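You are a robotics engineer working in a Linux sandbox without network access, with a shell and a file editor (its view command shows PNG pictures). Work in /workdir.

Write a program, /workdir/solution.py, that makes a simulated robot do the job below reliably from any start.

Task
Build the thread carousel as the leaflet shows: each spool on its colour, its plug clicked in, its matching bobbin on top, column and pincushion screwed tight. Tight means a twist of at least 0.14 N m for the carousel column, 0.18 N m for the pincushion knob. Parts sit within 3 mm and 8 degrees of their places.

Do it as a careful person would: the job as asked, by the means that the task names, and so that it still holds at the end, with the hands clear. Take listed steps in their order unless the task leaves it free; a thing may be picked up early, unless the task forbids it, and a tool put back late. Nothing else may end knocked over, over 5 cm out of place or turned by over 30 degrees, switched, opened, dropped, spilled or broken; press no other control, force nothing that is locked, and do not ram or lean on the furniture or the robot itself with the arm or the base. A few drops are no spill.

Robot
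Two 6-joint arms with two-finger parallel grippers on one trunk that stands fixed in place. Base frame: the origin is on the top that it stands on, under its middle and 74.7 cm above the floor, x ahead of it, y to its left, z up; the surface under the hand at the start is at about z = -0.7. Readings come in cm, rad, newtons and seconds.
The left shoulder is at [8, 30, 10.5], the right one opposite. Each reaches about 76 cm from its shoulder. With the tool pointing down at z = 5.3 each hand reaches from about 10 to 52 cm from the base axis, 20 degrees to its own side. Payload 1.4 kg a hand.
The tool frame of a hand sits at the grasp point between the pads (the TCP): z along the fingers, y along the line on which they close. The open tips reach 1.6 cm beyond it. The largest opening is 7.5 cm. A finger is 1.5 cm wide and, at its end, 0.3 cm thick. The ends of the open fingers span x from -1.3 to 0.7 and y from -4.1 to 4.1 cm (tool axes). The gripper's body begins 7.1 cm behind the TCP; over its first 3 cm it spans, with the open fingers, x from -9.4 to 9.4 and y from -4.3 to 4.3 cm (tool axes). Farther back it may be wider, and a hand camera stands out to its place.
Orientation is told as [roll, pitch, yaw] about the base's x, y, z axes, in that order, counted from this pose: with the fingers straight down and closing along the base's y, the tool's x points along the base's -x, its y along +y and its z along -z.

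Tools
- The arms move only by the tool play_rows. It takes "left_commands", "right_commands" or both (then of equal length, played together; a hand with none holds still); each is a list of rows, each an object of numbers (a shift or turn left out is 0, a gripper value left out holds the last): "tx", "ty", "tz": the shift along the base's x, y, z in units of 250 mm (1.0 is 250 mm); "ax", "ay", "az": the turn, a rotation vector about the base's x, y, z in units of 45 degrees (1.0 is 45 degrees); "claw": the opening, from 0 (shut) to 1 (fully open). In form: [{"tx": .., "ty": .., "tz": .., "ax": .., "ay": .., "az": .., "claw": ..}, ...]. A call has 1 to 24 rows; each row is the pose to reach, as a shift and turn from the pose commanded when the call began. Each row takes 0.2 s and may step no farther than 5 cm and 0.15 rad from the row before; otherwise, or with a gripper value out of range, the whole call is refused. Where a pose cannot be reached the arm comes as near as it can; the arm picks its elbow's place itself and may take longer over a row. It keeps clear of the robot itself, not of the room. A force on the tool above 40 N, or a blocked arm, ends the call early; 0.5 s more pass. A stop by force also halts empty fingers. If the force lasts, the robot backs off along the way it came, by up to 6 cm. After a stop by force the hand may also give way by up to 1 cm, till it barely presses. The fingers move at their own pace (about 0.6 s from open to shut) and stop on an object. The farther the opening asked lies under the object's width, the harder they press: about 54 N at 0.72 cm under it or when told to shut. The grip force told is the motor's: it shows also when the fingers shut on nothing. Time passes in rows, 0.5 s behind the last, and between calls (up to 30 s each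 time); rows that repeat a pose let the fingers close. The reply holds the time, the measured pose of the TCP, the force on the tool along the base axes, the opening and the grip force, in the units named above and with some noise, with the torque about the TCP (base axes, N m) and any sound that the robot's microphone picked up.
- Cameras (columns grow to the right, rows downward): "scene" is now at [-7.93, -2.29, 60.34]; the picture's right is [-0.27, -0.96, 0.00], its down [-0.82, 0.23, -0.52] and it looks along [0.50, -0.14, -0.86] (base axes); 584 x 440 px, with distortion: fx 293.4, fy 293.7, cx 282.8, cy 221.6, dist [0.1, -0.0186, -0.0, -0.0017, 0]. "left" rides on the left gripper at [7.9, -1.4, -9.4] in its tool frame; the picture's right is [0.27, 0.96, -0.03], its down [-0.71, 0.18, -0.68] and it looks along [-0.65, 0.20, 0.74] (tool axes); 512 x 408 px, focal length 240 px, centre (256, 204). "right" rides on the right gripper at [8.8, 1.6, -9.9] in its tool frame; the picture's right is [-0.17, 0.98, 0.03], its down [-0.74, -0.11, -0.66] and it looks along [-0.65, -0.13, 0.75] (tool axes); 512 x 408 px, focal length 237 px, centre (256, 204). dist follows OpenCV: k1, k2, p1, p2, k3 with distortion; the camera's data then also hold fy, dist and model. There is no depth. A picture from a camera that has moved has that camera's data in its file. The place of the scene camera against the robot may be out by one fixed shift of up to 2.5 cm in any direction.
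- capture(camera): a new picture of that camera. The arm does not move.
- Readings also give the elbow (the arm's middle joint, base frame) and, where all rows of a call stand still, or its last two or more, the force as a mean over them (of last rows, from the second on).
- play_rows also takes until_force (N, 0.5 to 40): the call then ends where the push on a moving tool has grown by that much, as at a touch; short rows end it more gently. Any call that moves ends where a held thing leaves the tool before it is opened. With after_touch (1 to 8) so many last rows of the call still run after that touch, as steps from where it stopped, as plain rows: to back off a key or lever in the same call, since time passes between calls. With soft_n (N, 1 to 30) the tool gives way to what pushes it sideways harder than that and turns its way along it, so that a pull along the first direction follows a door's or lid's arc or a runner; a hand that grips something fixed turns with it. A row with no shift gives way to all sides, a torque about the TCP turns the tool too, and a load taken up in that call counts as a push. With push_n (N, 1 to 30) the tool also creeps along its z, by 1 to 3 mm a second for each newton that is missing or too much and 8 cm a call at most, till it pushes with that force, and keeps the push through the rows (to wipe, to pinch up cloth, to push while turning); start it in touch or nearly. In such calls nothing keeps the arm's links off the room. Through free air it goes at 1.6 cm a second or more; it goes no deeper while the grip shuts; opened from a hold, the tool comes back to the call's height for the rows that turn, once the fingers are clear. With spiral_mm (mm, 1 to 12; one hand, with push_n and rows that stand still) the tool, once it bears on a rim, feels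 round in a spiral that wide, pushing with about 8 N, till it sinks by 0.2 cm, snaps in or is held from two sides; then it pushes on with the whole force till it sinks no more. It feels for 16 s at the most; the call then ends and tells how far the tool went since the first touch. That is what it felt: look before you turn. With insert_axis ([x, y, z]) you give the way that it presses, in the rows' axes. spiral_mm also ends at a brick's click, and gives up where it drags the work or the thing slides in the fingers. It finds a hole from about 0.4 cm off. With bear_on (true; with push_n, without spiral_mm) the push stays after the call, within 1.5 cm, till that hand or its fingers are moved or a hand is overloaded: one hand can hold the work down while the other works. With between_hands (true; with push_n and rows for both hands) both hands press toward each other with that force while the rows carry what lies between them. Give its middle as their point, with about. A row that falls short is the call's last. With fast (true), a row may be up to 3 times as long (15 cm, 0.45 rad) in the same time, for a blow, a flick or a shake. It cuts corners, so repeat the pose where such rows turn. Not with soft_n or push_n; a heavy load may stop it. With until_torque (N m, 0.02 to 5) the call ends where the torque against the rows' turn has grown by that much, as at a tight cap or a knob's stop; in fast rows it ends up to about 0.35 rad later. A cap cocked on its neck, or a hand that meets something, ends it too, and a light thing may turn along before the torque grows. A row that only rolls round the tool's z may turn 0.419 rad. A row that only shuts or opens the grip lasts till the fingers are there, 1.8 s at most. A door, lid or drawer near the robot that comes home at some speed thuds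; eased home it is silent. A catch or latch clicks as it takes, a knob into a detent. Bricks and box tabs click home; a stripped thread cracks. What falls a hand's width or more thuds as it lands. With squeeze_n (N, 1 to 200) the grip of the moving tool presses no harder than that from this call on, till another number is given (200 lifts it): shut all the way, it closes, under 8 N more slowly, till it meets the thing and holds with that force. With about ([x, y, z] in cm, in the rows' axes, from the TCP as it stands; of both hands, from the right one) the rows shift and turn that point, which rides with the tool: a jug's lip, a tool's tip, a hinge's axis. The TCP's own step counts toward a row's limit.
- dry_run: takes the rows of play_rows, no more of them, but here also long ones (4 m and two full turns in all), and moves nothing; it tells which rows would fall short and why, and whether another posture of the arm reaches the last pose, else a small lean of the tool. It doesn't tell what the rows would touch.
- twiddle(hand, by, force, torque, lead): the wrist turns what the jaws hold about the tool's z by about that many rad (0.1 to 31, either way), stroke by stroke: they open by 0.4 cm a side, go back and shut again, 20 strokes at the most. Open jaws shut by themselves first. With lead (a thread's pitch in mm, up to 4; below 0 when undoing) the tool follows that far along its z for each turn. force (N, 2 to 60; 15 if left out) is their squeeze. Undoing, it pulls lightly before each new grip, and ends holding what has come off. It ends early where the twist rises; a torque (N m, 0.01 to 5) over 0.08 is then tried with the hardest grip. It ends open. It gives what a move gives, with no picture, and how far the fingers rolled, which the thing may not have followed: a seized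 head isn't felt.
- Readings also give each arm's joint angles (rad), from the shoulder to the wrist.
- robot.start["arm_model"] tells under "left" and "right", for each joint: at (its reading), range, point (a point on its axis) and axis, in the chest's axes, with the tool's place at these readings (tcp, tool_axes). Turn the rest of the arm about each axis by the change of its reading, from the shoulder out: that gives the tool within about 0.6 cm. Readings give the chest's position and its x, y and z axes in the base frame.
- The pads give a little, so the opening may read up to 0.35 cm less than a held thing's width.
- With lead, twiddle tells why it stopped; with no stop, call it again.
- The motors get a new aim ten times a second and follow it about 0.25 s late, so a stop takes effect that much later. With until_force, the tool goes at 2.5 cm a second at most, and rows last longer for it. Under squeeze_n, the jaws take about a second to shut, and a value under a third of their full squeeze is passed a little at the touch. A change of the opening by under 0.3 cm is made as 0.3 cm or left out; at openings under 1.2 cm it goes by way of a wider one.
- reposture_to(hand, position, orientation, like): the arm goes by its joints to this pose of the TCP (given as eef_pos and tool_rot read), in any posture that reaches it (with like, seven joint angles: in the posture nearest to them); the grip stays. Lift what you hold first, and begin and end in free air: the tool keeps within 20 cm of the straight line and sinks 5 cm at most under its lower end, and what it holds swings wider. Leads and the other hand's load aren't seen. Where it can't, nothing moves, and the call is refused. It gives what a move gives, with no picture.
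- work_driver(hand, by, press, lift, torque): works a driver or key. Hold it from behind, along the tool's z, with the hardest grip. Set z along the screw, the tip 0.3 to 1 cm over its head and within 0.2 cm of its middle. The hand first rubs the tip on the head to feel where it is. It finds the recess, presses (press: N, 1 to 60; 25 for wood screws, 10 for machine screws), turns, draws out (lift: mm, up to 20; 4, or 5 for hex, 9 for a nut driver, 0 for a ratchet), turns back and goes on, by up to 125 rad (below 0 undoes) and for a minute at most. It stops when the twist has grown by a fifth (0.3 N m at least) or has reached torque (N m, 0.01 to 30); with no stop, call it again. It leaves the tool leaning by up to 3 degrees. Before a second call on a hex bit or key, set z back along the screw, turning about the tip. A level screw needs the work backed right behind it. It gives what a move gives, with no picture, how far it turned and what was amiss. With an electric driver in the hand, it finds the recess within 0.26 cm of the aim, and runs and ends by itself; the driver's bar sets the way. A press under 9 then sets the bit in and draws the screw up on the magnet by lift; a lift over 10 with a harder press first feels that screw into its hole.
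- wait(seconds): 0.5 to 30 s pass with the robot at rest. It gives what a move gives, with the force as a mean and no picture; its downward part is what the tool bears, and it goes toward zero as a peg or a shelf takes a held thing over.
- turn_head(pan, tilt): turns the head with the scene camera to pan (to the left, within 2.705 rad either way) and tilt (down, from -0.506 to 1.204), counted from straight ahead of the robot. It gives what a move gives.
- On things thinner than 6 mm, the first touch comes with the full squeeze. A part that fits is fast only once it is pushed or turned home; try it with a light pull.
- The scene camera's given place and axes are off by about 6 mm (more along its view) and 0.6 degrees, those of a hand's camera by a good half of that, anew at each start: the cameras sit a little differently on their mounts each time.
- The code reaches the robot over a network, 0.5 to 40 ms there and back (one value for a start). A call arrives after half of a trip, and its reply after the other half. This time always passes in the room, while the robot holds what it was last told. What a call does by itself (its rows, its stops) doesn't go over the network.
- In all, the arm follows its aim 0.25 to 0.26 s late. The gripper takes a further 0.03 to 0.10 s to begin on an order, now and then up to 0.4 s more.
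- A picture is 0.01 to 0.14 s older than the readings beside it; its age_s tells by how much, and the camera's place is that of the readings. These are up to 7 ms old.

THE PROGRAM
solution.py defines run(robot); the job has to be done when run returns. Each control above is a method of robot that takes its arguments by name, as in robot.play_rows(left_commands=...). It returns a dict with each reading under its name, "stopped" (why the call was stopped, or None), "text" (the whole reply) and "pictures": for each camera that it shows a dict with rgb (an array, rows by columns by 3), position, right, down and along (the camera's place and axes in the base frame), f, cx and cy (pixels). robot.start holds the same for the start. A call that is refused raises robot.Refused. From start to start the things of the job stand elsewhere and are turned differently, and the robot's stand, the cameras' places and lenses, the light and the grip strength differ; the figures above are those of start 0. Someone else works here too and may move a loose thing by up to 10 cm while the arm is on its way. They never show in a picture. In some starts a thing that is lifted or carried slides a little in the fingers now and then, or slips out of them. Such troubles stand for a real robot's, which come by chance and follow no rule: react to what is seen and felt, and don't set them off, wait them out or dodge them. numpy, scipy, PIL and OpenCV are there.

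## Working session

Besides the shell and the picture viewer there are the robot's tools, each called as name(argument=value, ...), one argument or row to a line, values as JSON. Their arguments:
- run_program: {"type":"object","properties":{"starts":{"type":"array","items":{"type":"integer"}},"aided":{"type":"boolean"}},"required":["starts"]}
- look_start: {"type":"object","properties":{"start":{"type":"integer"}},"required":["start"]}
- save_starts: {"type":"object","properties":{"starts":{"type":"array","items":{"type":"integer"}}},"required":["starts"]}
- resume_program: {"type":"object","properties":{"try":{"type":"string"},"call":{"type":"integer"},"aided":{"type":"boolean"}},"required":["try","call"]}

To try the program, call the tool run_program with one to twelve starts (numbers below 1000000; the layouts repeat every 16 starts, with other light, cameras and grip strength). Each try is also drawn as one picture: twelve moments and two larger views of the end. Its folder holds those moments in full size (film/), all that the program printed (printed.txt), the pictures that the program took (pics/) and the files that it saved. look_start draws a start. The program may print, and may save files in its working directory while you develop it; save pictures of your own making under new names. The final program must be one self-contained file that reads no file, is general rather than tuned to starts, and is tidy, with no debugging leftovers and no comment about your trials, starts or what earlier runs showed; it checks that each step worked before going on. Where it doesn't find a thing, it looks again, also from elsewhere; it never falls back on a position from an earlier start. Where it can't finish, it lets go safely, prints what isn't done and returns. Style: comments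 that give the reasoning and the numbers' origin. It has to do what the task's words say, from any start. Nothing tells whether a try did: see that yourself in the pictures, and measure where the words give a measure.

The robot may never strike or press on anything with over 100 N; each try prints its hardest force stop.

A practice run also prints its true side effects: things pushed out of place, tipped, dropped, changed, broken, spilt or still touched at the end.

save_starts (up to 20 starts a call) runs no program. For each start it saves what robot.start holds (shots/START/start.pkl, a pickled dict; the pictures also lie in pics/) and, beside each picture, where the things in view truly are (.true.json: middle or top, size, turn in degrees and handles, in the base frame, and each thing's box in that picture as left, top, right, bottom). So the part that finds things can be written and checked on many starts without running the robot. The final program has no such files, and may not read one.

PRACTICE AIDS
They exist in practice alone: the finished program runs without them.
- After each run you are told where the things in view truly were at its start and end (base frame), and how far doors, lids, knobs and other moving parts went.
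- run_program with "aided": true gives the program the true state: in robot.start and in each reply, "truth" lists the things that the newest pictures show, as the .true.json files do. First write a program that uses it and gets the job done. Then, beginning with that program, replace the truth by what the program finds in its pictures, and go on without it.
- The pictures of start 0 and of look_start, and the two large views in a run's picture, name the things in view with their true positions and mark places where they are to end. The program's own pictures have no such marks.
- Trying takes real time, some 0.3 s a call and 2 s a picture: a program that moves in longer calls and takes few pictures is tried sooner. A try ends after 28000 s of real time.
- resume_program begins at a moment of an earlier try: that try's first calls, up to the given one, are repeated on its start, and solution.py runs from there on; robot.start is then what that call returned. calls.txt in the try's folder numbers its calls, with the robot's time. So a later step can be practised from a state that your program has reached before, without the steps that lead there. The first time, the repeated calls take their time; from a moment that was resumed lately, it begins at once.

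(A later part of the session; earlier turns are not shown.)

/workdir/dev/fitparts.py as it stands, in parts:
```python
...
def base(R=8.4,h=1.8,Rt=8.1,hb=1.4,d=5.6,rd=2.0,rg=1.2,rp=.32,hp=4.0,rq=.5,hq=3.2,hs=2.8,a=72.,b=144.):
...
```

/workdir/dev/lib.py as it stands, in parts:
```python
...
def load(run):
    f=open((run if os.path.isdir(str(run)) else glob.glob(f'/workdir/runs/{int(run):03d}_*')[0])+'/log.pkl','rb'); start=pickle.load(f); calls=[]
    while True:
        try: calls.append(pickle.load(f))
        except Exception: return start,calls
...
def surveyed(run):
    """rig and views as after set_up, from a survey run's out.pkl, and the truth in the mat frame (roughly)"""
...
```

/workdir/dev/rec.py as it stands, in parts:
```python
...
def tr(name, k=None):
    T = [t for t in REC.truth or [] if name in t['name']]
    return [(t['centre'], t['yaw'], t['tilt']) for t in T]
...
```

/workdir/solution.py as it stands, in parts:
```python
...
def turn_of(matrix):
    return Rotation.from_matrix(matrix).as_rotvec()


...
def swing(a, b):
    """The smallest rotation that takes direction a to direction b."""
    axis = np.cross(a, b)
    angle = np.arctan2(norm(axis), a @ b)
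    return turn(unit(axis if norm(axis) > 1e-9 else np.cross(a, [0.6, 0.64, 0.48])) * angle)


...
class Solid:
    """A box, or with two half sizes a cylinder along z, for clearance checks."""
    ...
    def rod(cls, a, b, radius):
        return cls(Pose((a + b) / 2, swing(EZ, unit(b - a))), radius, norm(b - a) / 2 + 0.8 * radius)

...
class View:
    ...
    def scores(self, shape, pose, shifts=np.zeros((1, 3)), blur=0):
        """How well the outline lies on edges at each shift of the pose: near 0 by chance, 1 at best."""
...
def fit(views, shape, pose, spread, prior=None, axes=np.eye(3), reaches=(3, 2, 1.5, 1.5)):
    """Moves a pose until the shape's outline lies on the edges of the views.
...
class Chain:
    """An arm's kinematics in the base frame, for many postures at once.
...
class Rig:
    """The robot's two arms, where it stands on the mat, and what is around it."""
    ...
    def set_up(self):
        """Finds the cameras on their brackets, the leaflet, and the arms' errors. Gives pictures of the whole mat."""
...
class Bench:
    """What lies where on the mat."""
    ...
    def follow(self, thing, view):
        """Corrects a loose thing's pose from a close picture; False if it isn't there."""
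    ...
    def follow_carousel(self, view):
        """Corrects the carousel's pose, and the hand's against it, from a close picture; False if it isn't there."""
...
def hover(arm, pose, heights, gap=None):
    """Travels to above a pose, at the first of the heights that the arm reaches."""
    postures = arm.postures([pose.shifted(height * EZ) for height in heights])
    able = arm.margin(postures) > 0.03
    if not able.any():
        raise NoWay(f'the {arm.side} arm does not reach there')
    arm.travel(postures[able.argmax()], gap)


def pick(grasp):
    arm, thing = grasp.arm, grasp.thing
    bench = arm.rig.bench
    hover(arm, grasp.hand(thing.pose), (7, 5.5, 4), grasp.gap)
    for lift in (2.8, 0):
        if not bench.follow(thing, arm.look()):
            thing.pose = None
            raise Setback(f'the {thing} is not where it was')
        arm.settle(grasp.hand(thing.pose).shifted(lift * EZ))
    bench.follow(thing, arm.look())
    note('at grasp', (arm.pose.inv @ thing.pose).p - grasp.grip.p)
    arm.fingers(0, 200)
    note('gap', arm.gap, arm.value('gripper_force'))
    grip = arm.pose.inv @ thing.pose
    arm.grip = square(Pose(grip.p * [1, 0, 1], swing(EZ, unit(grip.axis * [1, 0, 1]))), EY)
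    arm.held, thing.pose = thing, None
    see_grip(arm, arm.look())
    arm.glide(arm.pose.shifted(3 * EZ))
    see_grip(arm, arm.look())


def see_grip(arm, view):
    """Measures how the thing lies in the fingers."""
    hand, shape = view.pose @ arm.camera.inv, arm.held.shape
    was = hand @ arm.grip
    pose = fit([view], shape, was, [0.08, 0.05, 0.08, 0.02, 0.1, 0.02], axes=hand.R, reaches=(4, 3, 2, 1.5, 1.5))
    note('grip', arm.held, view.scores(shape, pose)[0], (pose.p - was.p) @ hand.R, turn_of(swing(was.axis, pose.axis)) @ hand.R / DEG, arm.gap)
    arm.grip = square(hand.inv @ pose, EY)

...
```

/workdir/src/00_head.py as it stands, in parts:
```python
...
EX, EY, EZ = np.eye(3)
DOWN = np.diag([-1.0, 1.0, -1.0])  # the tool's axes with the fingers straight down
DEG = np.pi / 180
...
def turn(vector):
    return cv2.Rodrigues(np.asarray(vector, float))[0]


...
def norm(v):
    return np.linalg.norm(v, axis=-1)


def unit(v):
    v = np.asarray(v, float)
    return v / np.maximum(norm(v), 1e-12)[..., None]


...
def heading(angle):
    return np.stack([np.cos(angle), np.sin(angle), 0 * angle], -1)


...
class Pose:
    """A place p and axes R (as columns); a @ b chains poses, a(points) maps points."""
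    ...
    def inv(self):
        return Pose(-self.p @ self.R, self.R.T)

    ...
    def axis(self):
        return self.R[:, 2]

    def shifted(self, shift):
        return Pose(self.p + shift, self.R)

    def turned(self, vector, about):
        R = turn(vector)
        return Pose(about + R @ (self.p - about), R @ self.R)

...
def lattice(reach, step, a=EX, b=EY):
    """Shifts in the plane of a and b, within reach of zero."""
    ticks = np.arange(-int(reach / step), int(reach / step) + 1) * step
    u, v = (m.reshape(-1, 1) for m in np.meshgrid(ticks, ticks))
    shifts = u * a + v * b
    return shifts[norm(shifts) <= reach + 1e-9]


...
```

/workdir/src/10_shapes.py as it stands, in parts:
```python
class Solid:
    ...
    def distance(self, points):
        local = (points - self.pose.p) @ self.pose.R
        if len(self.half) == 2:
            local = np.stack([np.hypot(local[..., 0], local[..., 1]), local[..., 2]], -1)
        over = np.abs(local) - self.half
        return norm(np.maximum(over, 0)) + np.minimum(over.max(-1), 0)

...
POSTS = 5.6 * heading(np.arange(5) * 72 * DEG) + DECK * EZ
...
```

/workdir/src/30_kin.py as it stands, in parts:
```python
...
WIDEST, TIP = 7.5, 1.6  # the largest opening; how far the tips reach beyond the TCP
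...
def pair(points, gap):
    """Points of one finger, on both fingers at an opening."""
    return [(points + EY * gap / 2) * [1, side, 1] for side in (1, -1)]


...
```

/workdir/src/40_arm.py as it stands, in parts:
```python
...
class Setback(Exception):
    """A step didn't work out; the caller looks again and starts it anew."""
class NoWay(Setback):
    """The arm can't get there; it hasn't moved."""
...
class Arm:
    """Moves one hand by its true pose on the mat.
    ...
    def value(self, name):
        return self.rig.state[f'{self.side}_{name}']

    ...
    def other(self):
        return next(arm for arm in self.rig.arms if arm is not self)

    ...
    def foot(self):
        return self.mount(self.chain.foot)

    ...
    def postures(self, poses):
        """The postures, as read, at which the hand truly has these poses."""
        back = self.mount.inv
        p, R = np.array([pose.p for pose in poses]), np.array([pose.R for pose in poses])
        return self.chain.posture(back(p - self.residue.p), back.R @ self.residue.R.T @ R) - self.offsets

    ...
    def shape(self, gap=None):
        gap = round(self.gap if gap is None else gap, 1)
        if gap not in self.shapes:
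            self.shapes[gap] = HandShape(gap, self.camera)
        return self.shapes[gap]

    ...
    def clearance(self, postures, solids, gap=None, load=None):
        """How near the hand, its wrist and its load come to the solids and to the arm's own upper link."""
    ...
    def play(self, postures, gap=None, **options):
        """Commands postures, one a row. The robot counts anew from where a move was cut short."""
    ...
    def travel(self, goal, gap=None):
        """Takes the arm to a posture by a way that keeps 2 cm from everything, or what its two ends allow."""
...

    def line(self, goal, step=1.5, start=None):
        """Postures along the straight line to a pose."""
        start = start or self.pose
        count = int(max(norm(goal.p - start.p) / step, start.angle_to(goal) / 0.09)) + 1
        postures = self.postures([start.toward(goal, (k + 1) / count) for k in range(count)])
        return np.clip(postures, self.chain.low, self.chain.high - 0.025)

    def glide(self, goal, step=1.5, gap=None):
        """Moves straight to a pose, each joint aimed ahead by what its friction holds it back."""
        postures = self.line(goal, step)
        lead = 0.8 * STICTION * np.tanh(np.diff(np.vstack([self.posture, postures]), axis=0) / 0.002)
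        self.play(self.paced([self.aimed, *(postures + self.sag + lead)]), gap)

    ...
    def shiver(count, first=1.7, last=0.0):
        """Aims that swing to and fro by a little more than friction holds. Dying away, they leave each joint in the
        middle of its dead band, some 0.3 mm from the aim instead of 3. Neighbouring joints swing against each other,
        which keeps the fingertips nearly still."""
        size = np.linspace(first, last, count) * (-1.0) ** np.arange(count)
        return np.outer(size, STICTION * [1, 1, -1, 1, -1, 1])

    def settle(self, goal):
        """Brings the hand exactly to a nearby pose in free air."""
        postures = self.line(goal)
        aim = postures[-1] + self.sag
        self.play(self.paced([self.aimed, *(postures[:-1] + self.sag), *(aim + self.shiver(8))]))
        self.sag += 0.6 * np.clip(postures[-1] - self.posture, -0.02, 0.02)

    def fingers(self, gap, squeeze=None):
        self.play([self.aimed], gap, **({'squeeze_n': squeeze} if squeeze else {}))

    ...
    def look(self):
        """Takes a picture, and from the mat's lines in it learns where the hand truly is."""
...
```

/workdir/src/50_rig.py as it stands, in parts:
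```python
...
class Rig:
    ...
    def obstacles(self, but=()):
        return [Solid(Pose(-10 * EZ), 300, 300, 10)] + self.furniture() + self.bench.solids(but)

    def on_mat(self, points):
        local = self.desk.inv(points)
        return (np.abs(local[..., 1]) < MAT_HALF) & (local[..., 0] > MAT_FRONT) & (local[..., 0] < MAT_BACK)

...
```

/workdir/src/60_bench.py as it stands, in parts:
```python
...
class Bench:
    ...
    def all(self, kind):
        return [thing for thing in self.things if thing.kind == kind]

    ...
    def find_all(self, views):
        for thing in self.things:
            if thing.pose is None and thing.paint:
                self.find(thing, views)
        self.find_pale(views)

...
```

View /workdir/runs/010_start10/film.png

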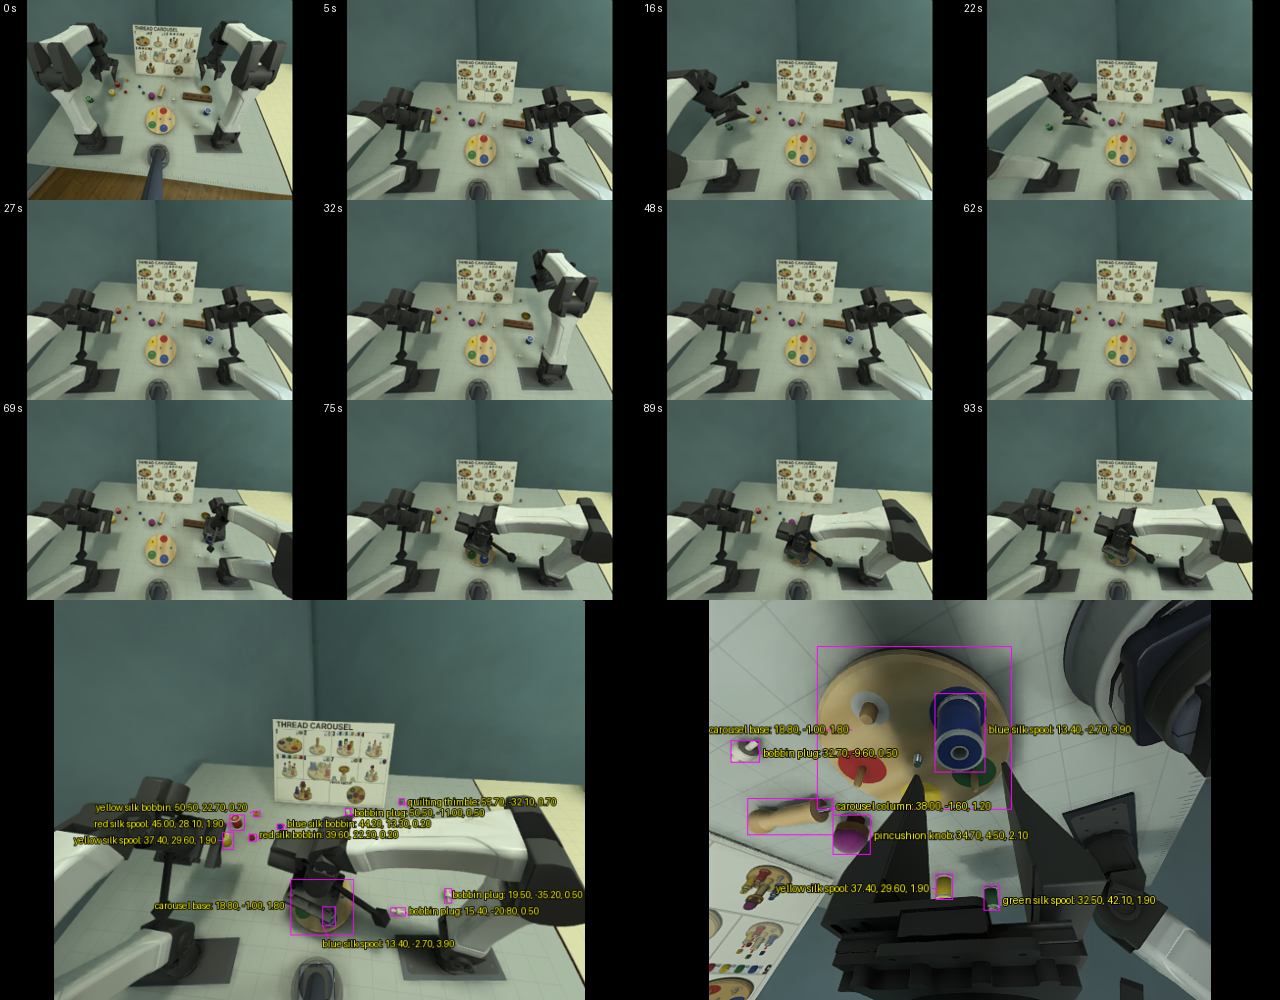

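```bash
cd /workdir && cut -c1-220 runs/010_start10/notes.txt | tail -40; cat runs/010_start10/printed.txt | cut -c1-300; python3 - <<'E'
exec(open('/workdir/dev/lib.py').read())
s,c=load(10)
print([k for k in s if k!='pictures'])
for t in s['truth'][:3]: print(t)
print(c[-3][0],{k:v for k,v in c[-3][2].items() if k not in('pictures','truth')})
E
```

```text
[54 48s] []
[54 48s] plan 0.954 right -10 3.579 2.214
[57 64s] follow blue spool 0.839 [ 0.  0. -0.] 0.0 True
[59 67s] follow blue spool 0.846 [ 0.01  0.01 -0.  ] 0.001 True
[61 69s] follow blue spool 0.802 [ 0.  0. -0.] 0.002 True
[61 69s] at grasp [ 0.11 -0.01  0.06]
[62 71s] gap 3.17 56.8
[63 71s] grip blue spool 0.782 [-0.03 -0.01  0.02] [-0.02 -0.09  0.  ] 3.17
[65 72s] grip blue spool 0.776 [-0.01 -0.    0.  ] [ 0.05 -0.23 -0.01] 3.17
[68 75s] carousel 0.908 [ 0.01 -0.   -0.01] [ 0.03 -0.02  0.  ] True
[68 75s] grip blue spool 0.834 [0.02 0.01 0.01] [-0.26  0.61  0.05] 3.17
[68 75s] align [ 0.39 -0.31  1.92]
[70 78s] carousel 0.889 [ 0.    0.01 -0.01] [ 0.03  0.02 -0.  ] True
[70 78s] grip blue spool 0.866 [ 0.01 -0.   -0.01] [ 0.05  0.02 -0.01] 3.17
[70 78s] align [-0.02 -0.09 -0.01]
[72 80s] carousel 0.887 [-0.02 -0.01  0.  ] [ 0.02 -0.03 -0.  ] True
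[72 80s] grip blue spool 0.869 [ 0. -0. -0.] [ 0.02  0.03 -0.  ] 3.17
[72 80s] align [-0.05  0.02 -0.03]
[74 83s] down 1.8 [-0.01 -0.01  1.96] [0.4, 0.9, 1.0] [([13.4, -2.7, 5.9], -165.0, 0)] [([18.8, -1.0, 1.8], 0.0, 0)]
[76 86s] down 0.8 [0.   0.04 0.96] [-0.4, 0.5, 1.2] [([13.4, -2.7, 4.9], -165.0, 0)] [([18.8, -1.0, 1.8], 0.0, 0)]
[78 89s] down 0 [-0.03  0.    0.15] [0.2, 0.0, 0.7] [([13.4, -2.7, 4.1], -165.0, 0)] [([18.8, -1.0, 1.8], 0.0, 0)]
[80 91s] down -0.3 [-0.04 -0.01 -0.06] [1.1, 0.0, 1.4] [([13.4, -2.7, 3.9], -165.0, 0)] [([18.8, -1.0, 1.8], 0.0, 0)]
[83 93s] carousel 0.856 [ 0.01  0.   -0.  ] [ 0.04 -0.25 -0.15] True
[83 93s] plug [ 16.05 -16.98   0.9 ] [ 0.02 -0.99 -0.1 ] inf
[83 93s] plug [49.73 -3.22  0.9 ] [ 0.95  0.29 -0.1 ] inf
[83 93s] plug [31.95 -3.89  0.9 ] [-0.99 -0.09 -0.1 ] inf
[83 93s] plug [ 21.89 -30.93   0.9 ] [-0.99  0.11 -0.1 ] inf
[83 93s] Traceback (most recent call last):
  File "solution.py", line 1443, in run
    try: globals().get('experiment', _run)(REC)
         ~~~~~~~~~~~~~~~~~~~~~~~~~~~~~~~~~^^^^^
  File "solution.py", line 1491, in experiment
    c,pk,pl=min(o,key=lambda x:x[0]); p=pk.thing
                                        ^^^^^^^^
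AttributeError: 'NoneType' object has no attribute 'thing'

Traceback (most recent call last):
  File "solution.py", line 1443, in run
    try: globals().get('experiment', _run)(REC)
         ~~~~~~~~~~~~~~~~~~~~~~~~~~~~~~~~~^^^^^
  File "solution.py", line 1491, in experiment
    c,pk,pl=min(o,key=lambda x:x[0]); p=pk.thing
                                        ^^^^^^^^
AttributeError: 'NoneType' object has no attribute 'thing'

real 90 in calls 73 cpu 18 calls 83
['stopped', 'text', 'clock', 'left_eef_pos', 'left_tool_rot', 'left_ft_force', 'left_moment', 'left_finger_gap', 'left_gripper_force', 'left_joint angles', 'left_elbow', 'right_eef_pos', 'right_tool_rot', 'right_ft_force', 'right_moment', 'right_finger_gap', 'right_gripper_force', 'right_joint angles', 'right_elbow', 'chest position', 'chest axes', 'head pan, tilt', 'truth', 'arm_model']
{'name': 'carousel base', 'centre': [18.8, -1.0, 1.8], 'size': [16.8, 16.8, 4.4], 'yaw': 0.0, 'tilt': 0, 'foot_top_z': [-0.4, 4.0]}
{'name': 'red silk spool', 'centre': [45.0, 28.1, 1.9], 'size': [3.3, 3.3, 4.5], 'yaw': 163.0, 'tilt': 0, 'foot_top_z': [-0.4, 4.1]}
{'name': 'red silk bobbin', 'centre': [39.6, 22.2, 0.2], 'size': [2.1, 2.1, 1.2], 'yaw': -151.0, 'tilt': 0, 'foot_top_z': [-0.4, 0.8]}
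play_rows {'stopped': None, 'text': "clock: 91.8\nleft_eef_pos: [22.76, 27.28, 13.71]\nleft_tool_rot: [-0.009, -0.48, -0.149]\nleft_ft_force: [-3.0, -1.9, -1.8]\nleft_mean force: [-1.89, -0.66, -1.98]\nleft_moment: [-0.06, 0.12, 0.0]\nleft_finger_gap: 7.49\nleft_gripper_force: 0.2\nleft_joint angles: [0.154, -0.684, 0.0, 2.25, 1.094, 1.564, 0.003]\nleft_elbow: [-8.5, 32.2, 31.01]\nright_eef_pos: [13.98, -3.63, 5.81]\nright_tool_rot: [-0.002, -0.152, 1.169]\nright_ft_force: [-0.6, 0.6, 1.1]\nright_mean force: [0.57, 1.0, 1.38]\nright_moment: [-0.05, 0.01, -0.02]\nright_finger_gap: 4.97\nright_gripper_force: 0.2\nright_joint angles: [1.271, 0.072, 0.0, 2.002, 0.915, 1.588, 0.101]\nright_elbow: [7.09, -26.28, 36.81]\nright joints allow a turn about the tool's z of: [2.094, -2.269]\nchest position: [0.0, -0.01, 10.5]\nchest axes: [[1.0, 0.0, 0.0], [0.0, 1.0, 0.0], [0.0, 0.0, 1.0]]\nhead pan, tilt: [0.0, 0.799]", 'clock': 91.8, 'left_eef_pos': [22.76, 27.28, 13.71], 'left_tool_rot': [-0.009, -0.48, -0.149], 'left_ft_force': [-3.0, -1.9, -1.8], 'left_mean force': [-1.89, -0.66, -1.98], 'left_moment': [-0.06, 0.12, 0.0], 'left_finger_gap': 7.49, 'left_gripper_force': 0.2, 'left_joint angles': [0.154, -0.684, 0.0, 2.25, 1.094, 1.564, 0.003], 'left_elbow': [-8.5, 32.2, 31.01], 'right_eef_pos': [13.98, -3.63, 5.81], 'right_tool_rot': [-0.002, -0.152, 1.169], 'right_ft_force': [-0.6, 0.6, 1.1], 'right_mean force': [0.57, 1.0, 1.38], 'right_moment': [-0.05, 0.01, -0.02], 'right_finger_gap': 4.97, 'right_gripper_force': 0.2, 'right_joint angles': [1.271, 0.072, 0.0, 2.002, 0.915, 1.588, 0.101], 'right_elbow': [7.09, -26.28, 36.81], "right joints allow a turn about the tool's z of": [2.094, -2.269], 'chest position': [0.0, -0.01, 10.5], 'chest axes': [[1.0, 0.0, 0.0], [0.0, 1.0, 0.0],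 [0.0, 0.0, 1.0]], 'head pan, tilt': [0.0, 0.799]}
```

```bash
cd /workdir && cat > src/70_plan.py <<'E'


# ---------------------------------------------------------------- choosing grips

# Where the pads pinch each kind (cm over its foot), how far back from the fingertips, and the opening to come with.
PINCH = {'column': (6.6, 0.8, 4.8), 'spool': (3.3, 0.8, 5.0), 'plug': (1.94, 0.45, 3.2), 'bobbin': (0.65, 0.4, 3.6),
         'thimble': (1.15, 0.55, 3.4), 'dish': (0.85, 0.5, 7.4), 'knob': (2.5, 0.7, 5.9)}
LEANS = [*range(-140, 141, 10), -65, -55]


def upright(pose):
    return abs(pose.axis[2]) > 0.9


def square(pose, across):
    """A round thing's pose, spun about its own axis until its y points as near a direction as it can."""
    x = unit(np.cross(across, pose.axis))
    return Pose(pose.p, np.array([x, np.cross(pose.axis, x), pose.axis]).T)


def grip_of(thing, lean, height=None):
    """A thing's pose in tool axes when the fingers close across its axis and lean against that axis.

    At lean 0 the hand comes from the thing's top; below 0 its camera's side sinks toward the thing's foot.
    """
    usual, back, _ = PINCH[thing.kind]
    aside = 0.15 + np.clip(lean / 80, -0.35, 0.35) * (thing.shape.height < 1.5)  # flat things go in the tips' low corner
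    return (Pose(thing.shape.at(height or usual), turn(lean * DEG * EY) @ DOWN) @ Pose((aside, 0, back - TIP))).inv


class Grasp:
    """One arm's way to hold a thing at some place; across is the line on which the fingers close."""

    def __init__(self, arm, thing, grip, across, cost):
        self.arm, self.thing, self.grip, self.across, self.cost = arm, thing, grip, across, cost
        self.gap = PINCH[thing.kind][2]

    def hand(self, pose):
        return square(pose, self.across) @ self.grip.inv


def hand_costs(arm, hands, gap, lift, spot, solids):
    """How awkward each pose of a hand is that works at a spot and comes straight down by lift; inf if it won't do."""
    low, high = arm.postures(hands), arm.postures([hand.shifted(lift * EZ) for hand in hands])
    margin, rise = np.minimum(arm.margin(low), arm.margin(high)), np.array([hand.axis[2] for hand in hands])
    able = np.nonzero((margin > 0.06) & (norm(low - high) < 1.5) & (rise < -0.2))[0]
    costs = np.full(len(hands), np.inf)
    if len(able):
        under = [solid for solid in solids if solid.distance(np.r_[spot[:2], solid.pose.p[2]]) < 0]
        around = [solid for solid in solids if solid not in under]
        free = np.minimum(arm.clearance(low[able], around, gap), arm.clearance(high[able], around, gap))
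        balls = arm.shape(gap).balls
        points = np.array([hands[k](balls[:, :3]) for k in able])
        over = np.min([solid.distance(points) for solid in under], 0) - balls[:, 3]
        free = np.minimum(free, over[:, balls[:, 2] < -3].min(1) - 0.2)  # the tips are meant to come near what is under
        cost = (0.6 / np.clip(free, 0.1, 3) + 0.1 / np.minimum(margin[able], 0.5) + 0.1 * low[able, 5] ** 2
                + 0.7 * (1 + rise[able]) + 0.03 * max(norm(spot - arm.foot) - 42, 0))
        costs[able] = np.where((free > 0.2) & (over.min(1) > 0.04), cost, np.inf)
    return costs


def grasps(arm, thing, pose, leans, lift, solids):
    """For each lean that will do, the best grasp of a thing at a pose."""
    if upright(pose):
        directions, leans = heading(np.arange(24) * 15 * DEG), [lean for lean in leans if abs(lean) < 80]
    else:
        directions = np.outer([1, -1], unit(np.cross(EZ, pose.axis)))
    if not leans:
        return {}
    frames, grips = [square(pose, across) for across in directions], [grip_of(thing, lean) for lean in leans]
    hands = [frame @ back for back in (grip.inv for grip in grips) for frame in frames]
    costs = hand_costs(arm, hands, PINCH[thing.kind][2], lift, pose.p, solids).reshape(len(leans), -1)
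    return {lean: Grasp(arm, thing, grip, directions[row.argmin()], row.min())
            for lean, grip, row in zip(leans, grips, costs) if row.min() < np.inf}


def best_pair(picks, places):
    """Cost, pick and place of the best way to carry in one grip, from each arm's grasps at both ends."""
    pairs = [(pick[lean].cost + place[lean].cost, pick[lean], place[lean])
             for pick, place in zip(picks, places) for lean in pick if lean in place]
    return min(pairs, key=lambda pair: pair[0], default=(np.inf, None, None))


def stopovers(rig, thing, takers, solids):
    """Resting poses on free parts of the mat, within easy reach of the arms that are to take the thing from there."""
    spots = rig.stand(lattice(60, 3) + 12 * EX) * [1, 1, 0]
    spots = spots[rig.on_mat(spots) & (rig.stand.inv(spots)[:, 0] > 11) & (np.abs(rig.stand.inv(spots)[:, 1]) < 42)]
    size = max(thing.shape.radius, thing.shape.height / 2 * (not upright(thing.pose)))
    room = np.min([solid.distance(spots + 0.5 * EZ) for solid in solids[1:]], 0) - size
    poses = []
    for arm in takers:
        far = np.maximum(norm(spots - arm.other.foot) - 42, 0) * (norm(thing.pose.p - arm.foot) > 50)
        worth = np.minimum(room, 7) - 0.2 * np.abs(norm(spots - arm.foot) - 29) - 0.3 * far - 0.05 * norm(spots - thing.pose.p)
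        worth[room < 2.5] = -np.inf
        for _ in range(7):
            spot = spots[worth.argmax()]
            if worth.max() > -np.inf:
                worth[norm(spots - spot) < 7] = -np.inf
                pose = Pose(spot + thing.pose.p[2] * EZ, thing.pose.R)
                poses += [pose.turned(yaw * DEG * EZ, spot) for yaw in range(0, 1 if upright(pose) else 360, 20)]
    return poses


def next_carry(rig, thing, goal, lift):
    """The next carry on a thing's way to a goal: the pick, the place, and the stopover (None if it goes straight).

    A stopover on the mat hands it to the other arm, or turns it so that one grip can then stand it up.
    """
    solids = rig.obstacles([thing])

    def at(pose, others=(LEANS, LEANS), lift=4):
        return [grasps(arm, thing, pose, list(leans), lift, solids) for arm, leans in zip(rig.arms, others)]

    picks, places = at(thing.pose), at(goal, lift=lift)
    if not upright(thing.pose):
        places = [{lean: grasp for lean, grasp in place.items() if abs(lean) >= 20} for place in places]
    best = (*best_pair(picks, places), None)
    if best[0] > (2.6 if upright(thing.pose) else 3.4):  # else two carries can't be the easier way
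        for pose in stopovers(rig, thing, [arm for arm, place in zip(rig.arms, places) if place], solids):
            onward = min(best_pair(at(pose, places), places)[0], 20)  # with no way on, a second stopover may help
            if onward < best[0]:
                cost, pick, place = best_pair(picks, at(pose, picks))
                best = min(best, (0.7 * cost + onward + 0.5, pick, place, pose), key=lambda way: way[0])
    note('plan', thing, best[0], *(best[1] and (best[1].arm.side, best[1].cost, best[2].cost, np.arctan2(best[1].grip.axis[0], -best[1].grip.axis[2]) / DEG) or ()), best[3] and best[3].p)
    if best[1] is None:
        raise NoWay(f'neither hand can carry the {thing}')
    return best[1:]
E
cat > dev/t15.py <<'E'
exec(open('/workdir/dev/lib.py').read())
def plan_all(rig):
    B=rig.bench; base=B.base.pose
    jobs=[(B.all('column')[0],Pose(7.125*EZ),.5,3.2)]+[(t,Pose(POSTS[k+1]+2.25*EZ),0,4) for k,t in enumerate(B.all('spool'))]
    jobs+=[(t,Pose(POSTS[k+1]+4.89*EZ),.5,2.5) for k,t in enumerate(B.all('plug'))]+[(t,Pose(POSTS[k+1]+6.05*EZ),0,3) for k,t in enumerate(B.all('bobbin'))]
    jobs+=[(B.all('thimble')[0],Pose(POSTS[0]+1*EZ),0,3.2),(B.all('dish')[0],Pose(11.5*EZ),0,2.8),(B.all('knob')[0],Pose(13.7*EZ),0,2.5)]
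    n=0
    for t,seat,short,lift in jobs:
        for k in range(4):
            t0=time.time()
            try: pk,pl,via=next_carry(rig,t,(base@seat).shifted(short*EZ),lift)
            except NoWay as e: print('!!!!',e,t.pose.p); break
            n+=1
            if time.time()-t0>2: print('   slow',time.time()-t0)
            if via is None: break
            t.pose=via
        t.pose=base@seat; t.seat=seat
    print('carries',n)
def note(*a): print(*[round(float(x),1) if isinstance(x,(float,np.floating)) else x for x in a[1:]],end=' | ')
if __name__=='__main__':
  for run in sorted(glob.glob('/workdir/runs/009_*')):
    rig,views,T=surveyed(run); rig.bench.find_all(views); print(run,[round(norm(rig.bench.base.pose.p-a.foot)) for a in rig.arms]); plan_all(rig)
E
time python3 dev/t15.py
```

```text
/workdir/runs/009_start128 [51, 32]
column 1.8 right 0.9 0.9 -65.0 None | red spool 1.1 right 0.5 0.6 -30.0 None | yellow spool 1.8 right 0.9 0.9 -20.0 None | green spool 2.2 left 0.7 1.5 -40.0 None | blue spool 1.1 right 0.4 0.7 -10.0 None | plug 2.8 right 0.5 0.4 90.0 [20.07  8.98  0.9 ] |    slow 4.1954240798950195
plug 1.7 right 0.5 1.1 60.0 None | plug 3.0 right 0.6 0.5 100.0 [21.21  3.09  0.9 ] |    slow 3.9905154705047607
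plug 1.8 right 0.5 1.3 60.0 None | plug 2.6 right 0.9 1.7 -60.0 None | plug 3.1 right 0.6 0.4 -110.0 [25.96 10.12  0.9 ] |    slow 4.911051034927368
plug 1.8 left 0.9 0.9 -60.0 None | red bobbin 1.2 right 0.7 0.6 -20.0 None | yellow bobbin 1.4 right 0.8 0.7 -20.0 None | green bobbin 1.5 left 0.5 1.1 -30.0 None | blue bobbin 1.1 right 0.5 0.6 -10.0 None | thimble 1.5 right 0.8 0.7 -30.0 None | dish 0.9 right 0.4 0.5 -20.0 None | knob 1.0 right 0.5 0.5 -20.0 None | carries 19
/workdir/runs/009_start130 [37, 60]
column 1.8 left 0.8 1.0 -70.0 None | red spool 1.3 left 0.5 0.8 0.0 None | yellow spool 2.2 right 0.4 0.4 -10.0 [13.31 -0.62  2.25] |    slow 2.1220829486846924
yellow spool 1.1 left 0.4 0.7 -10.0 None | green spool 1.1 left 0.4 0.7 -10.0 None | blue spool 1.3 left 0.5 0.8 -30.0 None | plug 3.1 right 0.8 0.5 -120.0 [22.15  8.53  0.9 ] |    slow 4.3598902225494385
plug 1.8 left 0.9 0.9 -60.0 None | plug 3.2 right 0.5 0.5 80.0 [22.15  8.53  0.9 ] |    slow 5.277040719985962
plug 2.0 left 0.9 1.2 -60.0 None | plug 3.2 left 0.5 0.6 90.0 [27.75 32.63  0.9 ] |    slow 4.12723970413208
plug 1.9 left 0.7 1.2 -65.0 None | plug 2.9 right 0.5 0.5 90.0 [22.25  2.53  0.9 ] |    slow 3.9994192123413086
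plug 1.8 left 0.9 0.8 -60.0 None | red bobbin 1.1 left 0.5 0.7 -20.0 None | yellow bobbin 2.0 left 0.8 1.2 20.0 None | green bobbin 1.2 left 0.7 0.5 -20.0 None | blue bobbin 1.1 left 0.4 0.7 -20.0 None | thimble 1.1 left 0.5 0.6 -30.0 None | dish 1.2 left 0.7 0.5 -20.0 None | knob 1.1 left 0.6 0.5 -20.0 None | carries 21
/workdir/runs/009_start131 [40, 43]
column 1.7 right 0.9 0.8 -60.0 None | red spool 1.4 left 0.5 0.9 -10.0 None | yellow spool 1.3 left 0.5 0.9 -20.0 None | green spool 1.3 left 0.4 0.9 -10.0 None | blue spool 1.1 left 0.5 0.6 -30.0 None | plug inf None | !!!! neither hand can carry the plug [46.61 -2.79  0.9 ]
plug 3.0 right 1.9 1.2 -65.0 None | plug inf None | !!!! neither hand can carry the plug [ 13.98 -19.24   0.9 ]
plug 2.1 left 1.0 1.1 60.0 None | red bobbin 1.2 left 0.4 0.7 -20.0 None | yellow bobbin 1.4 left 0.7 0.7 -20.0 None | green bobbin 1.2 left 0.4 0.7 -20.0 None | blue bobbin 1.0 left 0.4 0.6 -20.0 None | thimble 1.1 left 0.5 0.7 -30.0 None | dish 1.1 right 0.5 0.6 -30.0 None | knob 1.3 right 0.7 0.6 -30.0 None | carries 14
/workdir/runs/009_start136 [55, 39]
column 3.5 right 1.5 0.6 -110.0 [ 13.55 -43.91   1.66] |    slow 3.6695806980133057
column 1.5 right 0.7 0.8 -65.0 None | red spool 1.4 right 0.7 0.7 -30.0 None | yellow spool 2.2 right 1.3 0.9 -20.0 None | green spool 1.7 left 0.7 1.0 -40.0 None | blue spool 1.5 left 0.7 0.8 -30.0 None | plug 3.0 right 0.4 0.7 -100.0 [ 17.28 -41.89   0.9 ] |    slow 3.4295501708984375
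plug 1.7 right 0.9 0.8 -60.0 None | plug 2.4 right 0.8 1.6 60.0 None | plug inf None | !!!! neither hand can carry the plug [ 47.06 -49.17   0.9 ]
plug 2.5 right 1.5 1.0 -65.0 None | red bobbin 2.1 right 1.4 0.7 -40.0 None | yellow bobbin 1.4 right 0.8 0.6 -20.0 None | green bobbin 1.7 left 0.5 1.2 -30.0 None | blue bobbin 1.1 right 0.4 0.7 -20.0 None | thimble 1.2 right 0.6 0.6 -30.0 None | dish 1.0 right 0.5 0.5 -20.0 None | knob 2.8 right 2.2 0.6 -20.0 None |    slow 3.3222897052764893
carries 17
/workdir/runs/009_start139 [42, 27]
column 2.7 right 1.8 0.9 50.0 None | red spool 1.1 right 0.5 0.6 -20.0 None | yellow spool 1.3 right 0.6 0.8 -10.0 None | green spool 1.0 right 0.4 0.5 -10.0 None | blue spool 2.9 right 1.4 0.6 -40.0 [13.78  7.79  2.25] |    slow 3.698221445083618
blue spool 1.0 right 0.4 0.6 -10.0 None | plug inf None | !!!! neither hand can carry the plug [ 14.37 -25.83   0.9 ]
plug 3.3 right 0.8 0.6 -100.0 [ 18.59 -37.85   0.9 ] |    slow 4.319207668304443
plug 1.9 right 0.9 1.0 -60.0 None | plug inf None | !!!! neither hand can carry the plug [ 74.66 -32.79   0.9 ]Traceback (most recent call last):
  File "/workdir/dev/t15.py", line 22, in <module>
    rig,views,T=surveyed(run); rig.bench.find_all(views); print(run,[round(norm(rig.bench.base.pose.p-a.foot)) for a in rig.arms]); plan_all(rig)
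                                                                                                                                    ~~~~~~~~^^^^^
  File "/workdir/dev/t15.py", line 11, in plan_all
    try: pk,pl,via=next_carry(rig,t,(base@seat).shifted(short*EZ),lift)
                   ~~~~~~~~~~^^^^^^^^^^^^^^^^^^^^^^^^^^^^^^^^^^^^^^^^^^
  File "/workdir/src/70_plan.py", line 114, in next_carry
    picks, places = at(thing.pose), at(goal, lift=lift)
                    ~~^^^^^^^^^^^^
  File "/workdir/src/70_plan.py", line 112, in at
    return [grasps(arm, thing, pose, list(leans), lift, solids) for arm, leans in zip(rig.arms, others)]
            ~~~~~~^^^^^^^^^^^^^^^^^^^^^^^^^^^^^^^^^^^^^^^^^^^^^
  File "/workdir/src/70_plan.py", line 64, in grasps
    if upright(pose):
       ~~~~~~~^^^^^^
  File "/workdir/src/70_plan.py", line 12, in upright
    return abs(pose.axis[2]) > 0.9
               ^^^^^^^^^
AttributeError: 'NoneType' object has no attribute 'axis'

real	2m24.251s
user	2m24.318s
sys	0m0.344s
```

```bash
cd /workdir && cat >> dev/rec.py <<'E'
def _pp(x): return None if x is None else (x.p, x.R)
def _up(x): return None if x is None else Pose(*x)
def dump(rig):
    return dict(stand=_pp(rig.stand), leaflet=_pp(rig.leaflet), state={k: v for k, v in rig.state.items() if k not in ('pictures', 'truth')},
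        arms=[dict(aim=_pp(a.aim), mount=_pp(a.mount), residue=_pp(a.residue), camera=_pp(a.camera), grip=_pp(a.grip), offsets=a.offsets, sag=a.sag,
                   chain=vars(a.chain), records=[(q, _pp(h)) for q, h in a.records], held=a.held and rig.bench.things.index(a.held)) for a in rig.arms],
        things=[{k: (('P', _pp(v)) if isinstance(v, Pose) else v) for k, v in vars(t).items() if k not in ('shape', 'tilts')} for t in rig.bench.things],
        extra=getattr(rig, 'extra', None))
def checkpoint(rig, label=''):
    n = REC.n + globals().get('CK', {}).get('n', 0)
    pickle.dump(dict(dump(rig), n=n), open(f'ck{n:04d}.pkl', 'wb')); note('CHECKPOINT', n, label)
def restore(robot, D=None):
    D = D or CK; rig = Rig.__new__(Rig); RIG[0] = rig
    rig.robot, rig.state, rig.sounds, rig.stand, rig.leaflet = robot, {**D['state'], **{k: v for k, v in robot.start.items() if k != 'arm_model'}}, [], _up(D['stand']), _up(D['leaflet'])
    rig.bench = Bench(rig); rig.arms = []; rig.extra = D['extra']
    for t, d in zip(rig.bench.things, D['things']):
        for k, v in d.items(): setattr(t, k, _up(v[1]) if isinstance(v, tuple) and v[:1] == ('P',) else v)
    for side, d in zip(('left', 'right'), D['arms']):
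        a = Arm.__new__(Arm); a.rig, a.side, a.inward, a.shapes = rig, side, 1 if side == 'right' else -1, {}
        a.chain = Chain.__new__(Chain); vars(a.chain).update(d['chain'])
        for k in ('aim', 'mount', 'residue', 'camera', 'grip'): setattr(a, k, _up(d[k]))
        a.offsets, a.sag, a.records = d['offsets'], d['sag'], [(q, _up(h)) for q, h in d['records']]
        a.held = None if d['held'] is None else rig.bench.things[d['held']]; rig.arms.append(a)
    rig.fixtures = [Solid(Pose(), 5.2, 3), Solid.rod(0 * EZ, np.array([-8.0, 0, 58]), 2.6)]
    for arm in rig.arms: rig.fixtures += [Solid(Pose(arm.chain.foot), 4.2, 11, 1.2), Solid(Pose(arm.chain.foot), 5.2, 13)]
    return rig
E
cat > dev/build.sh <<'E'
#!/bin/bash
# build.sh final | [experiment.py] [checkpoint.pkl]
cd /workdir
if [ "$1" = final ]; then python3 dev/strip.py; else cat src/*.py dev/rec.py > solution.py
for f in "$@"; do case $f in *.pkl) python3 -c "import base64,sys;print('import base64\nCK=pickle.loads(base64.b64decode(%r))'%base64.b64encode(open('$f','rb').read()))" >> solution.py;; *) cat $f >> solution.py;; esac; done; fi
python3 -m py_compile solution.py && wc -l solution.py
E
cat > src/80_hand.py <<'E'


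# ---------------------------------------------------------------- taking and placing

def hover(arm, pose, heights, gap=None):
    """Travels to above a pose, at the first of the heights that the arm reaches. The other arm makes way first."""
    postures = arm.postures([pose.shifted(height * EZ) for height in heights])
    able = arm.margin(postures) > 0.03
    if not able.any():
        raise NoWay(f'the {arm.side} arm does not reach there')
    arm.other.park()
    arm.travel(postures[able.argmax()], gap)


def pick(grasp):
    arm, thing = grasp.arm, grasp.thing
    bench = arm.rig.bench
    hover(arm, grasp.hand(thing.pose), (6, 4), grasp.gap)
    for lift in (2.2, 0):
        if not bench.follow(thing, arm.look()):
            thing.pose = None
            raise Setback(f'the {thing} is not where it was')
        arm.settle(grasp.hand(thing.pose).shifted(lift * EZ))
    bench.follow(thing, arm.look())
    note('at grasp', (arm.pose.inv @ thing.pose).p - grasp.grip.p)
    arm.fingers(0, 200)
    note('gap', arm.gap, arm.value('gripper_force'))
    grip = arm.pose.inv @ thing.pose
    arm.grip = square(Pose(grip.p * [1, 0, 1], swing(EZ, unit(grip.axis * [1, 0, 1]))), EY)
    arm.held, thing.pose = thing, None
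    arm.glide(arm.pose.shifted(3 * EZ))
    see_grip(arm, arm.look())


def see_grip(arm, view):
    """Measures how the thing lies in the fingers."""
    hand, shape = view.pose @ arm.camera.inv, arm.held.shape
    was = hand @ arm.grip
    pose = fit([view], shape, was, [0.08, 0.05, 0.08, 0.02, 0.1, 0.02], axes=hand.R, reaches=(4, 3, 2, 1.5, 1.5))
    note('grip', arm.held, view.scores(shape, pose)[0], (pose.p - was.p) @ hand.R, turn_of(swing(was.axis, pose.axis)) @ hand.R / DEG, arm.gap)
    arm.grip = square(hand.inv @ pose, EY)


def let_go(arm, lift):
    thing = arm.held
    thing.pose, arm.held = arm.pose @ arm.grip, None
    arm.fingers(PINCH[thing.kind][2])
    arm.glide(arm.pose.shifted(lift * EZ), 0.8)


def put_down(grasp, pose):
    arm, thing = grasp.arm, grasp.thing
    hover(arm, grasp.hand(pose), (3,))
    see_grip(arm, arm.look())
    hand = square(pose, grasp.across) @ arm.grip.inv
    arm.settle(hand.shifted(0.3 * EZ))
    arm.sink(hand.shifted(-0.15 * EZ))
    let_go(arm, 3.5)
    thing.pose = pose
    if not arm.rig.bench.follow(thing, arm.look()):
        thing.pose = None
E
python3 - <<'E'
p='/workdir/src/40_arm.py'; s=open(p).read()
s=s.replace('''    def line(self, goal''','''    def park(self):
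        if norm(self.aimed - self.rest) > 0.05:
            self.travel(self.rest)

    def line(self, goal''')
s=s.replace('''    def fingers(self''','''    def sink(self, goal, step=0.14):
        """Creeps straight to a pose, shivering all the way: that keeps the hand within half a millimetre of the line."""
        postures = self.line(goal, step) + self.sag
        count = len(postures)
        self.play([*(postures + self.shiver(count, 1.1, 1.1)), *(postures[-1] + (-1) ** count * self.shiver(3, 0.8))])

    def fingers(self''')
open(p,'w').write(s)
E
cat > dev/x_lib.py <<'E'
def align(arm, seat, across, h):
    for k in range(4):
        v=arm.look(); arm.rig.bench.follow_carousel(v); see_grip(arm,v)
        goal=square(arm.rig.bench.base.pose@seat,across).shifted(h*EZ); foot=arm.held.shape.at(0)
        e=(arm.pose@arm.grip)(foot)-goal(foot); note('align',e,(arm.pose@arm.grip).axis)
        if norm(e[:2])<.07 and abs(e[2])<.3: break
        arm.settle(goal@arm.grip.inv)
def down(arm,seat,across,hs,name):
    goal=square(arm.rig.bench.base.pose@seat,across); foot=arm.held.shape.at(0)
    for h in hs:
        arm.sink(goal.shifted(h*EZ)@arm.grip.inv)
        v=arm.look(); see_grip(arm,v)
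        e=(arm.pose@arm.grip)(foot)-goal(foot)
        note('down',h,e,arm.value('ft_force'),tr(name),tr('base'))
        if e[2]-h>.45: break
def bring(rig,t,goal,lift):
    for k in range(3):
        pk,pl,via=next_carry(rig,t,goal,lift); pick(pk)
        if via is None: return pl
        put_down(pl,via)
E
cat > dev/x_2.py <<'E'
def experiment(robot):
    rig=Rig(robot); views=rig.set_up(); B=rig.bench; B.find_all(views)
    note([str(t) for t in B.things if t.pose is None]); checkpoint(rig,'set up')
    c=B.all('column')[0]; seat=Pose(7.125*EZ)
    pl=bring(rig,c,(B.base.pose@seat).shifted(.5*EZ),3.2); arm=pl.arm
    hover(arm,pl.hand(B.base.pose@seat),(4.5,3.7)); align(arm,seat,pl.across,1.8); checkpoint(rig,'aligned')
    down(arm,seat,pl.across,(1.2,.9,.6,.3,0,-.3),'column')
    let_go(arm,4); c.seat=B.base.pose.inv@c.pose; B.follow_carousel(arm.look()); note(tr('column'),c.pose.p)
    arm.travel(arm.rest); arm.look(); note(tr('column')); checkpoint(rig,'column on')
E
dev/build.sh dev/x_lib.py dev/x_2.py
```

```text
1607 solution.py
```

run_program(
  starts=[10],
  aided=true,
)

```text
start 10: the program ran to its end; ended at 130 s after 115 calls; force stops 0; side effects: none; picture: runs/011_start10/film.png
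truly, at the start (base frame, cm): carousel base middle [18.8, -1.0, 1.8], turned 0.0 degrees; red silk spool middle [45.0, 28.1, 1.9], turned 163.0 degrees; red silk bobbin middle [39.6, 22.2, 0.2], turned -151.0 degrees; yellow silk spool middle [37.4, 29.6, 1.9], turned -110.0 degrees; yellow silk bobbin middle [50.5, 22.7, 0.2], turned 177.0 degrees; green silk spool middle [32.5, 42.1, 1.9], turned -120.0 degrees; green silk bobbin middle [38.8, 10.2, 0.2], turned 156.0 degrees; blue silk spool middle [22.9, -28.1, 1.9], turned 105.0 degrees; blue silk bobbin middle [44.2, 13.3, 0.2], turned 154.0 degrees; quilting thimble middle [55.7, -32.1, 0.7], turned 64.0 degrees; brass dish middle [40.9, -31.8, 0.3], turned -36.0 degrees; bobbin plug middle [50.5, -11.0, 0.5], turned -45.0 degrees; bobbin plug middle [32.7, -9.6, 0.5], turned 122.0 degrees; bobbin plug middle [15.4, -20.8, 0.5], turned -151.0 degrees; bobbin plug middle [19.5, -35.2, 0.5], turned -139.0 degrees; carousel column middle [38.0, -1.6, 1.2], turned 163.0 degrees
truly, at the end (base frame, cm): carousel base middle [18.8, -1.0, 1.8], turned 0.0 degrees; red silk spool middle [45.0, 28.1, 1.9], turned 163.0 degrees; red silk bobbin middle [39.6, 22.2, 0.2], turned -151.0 degrees; yellow silk spool middle [37.4, 29.6, 1.9], turned -110.0 degrees; yellow silk bobbin middle [50.5, 22.7, 0.2], turned 177.0 degrees; green silk bobbin middle [38.8, 10.2, 0.2], turned 156.0 degrees; blue silk spool middle [22.9, -28.1, 1.9], turned 105.0 degrees; blue silk bobbin middle [44.2, 13.3, 0.2], turned 154.0 degrees; quilting thimble middle [55.7, -32.1, 0.7], turned 64.0 degrees; brass dish middle [40.9, -31.8, 0.3], turned -36.0 degrees; bobbin plug middle [50.5, -11.0, 0.5], turned -45.0 degrees; bobbin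 plug middle [32.7, -9.6, 0.5], turned 122.0 degrees; bobbin plug middle [15.4, -20.8, 0.5], turned -151.0 degrees; bobbin plug middle [19.5, -35.2, 0.5], turned -139.0 degrees; carousel column middle [18.8, -1.0, 7.3], turned -74.0 degrees; pincushion knob middle [34.7, 4.5, 2.1], turned -95.0 degrees
real 115 in calls 96 cpu 20 calls 115
```

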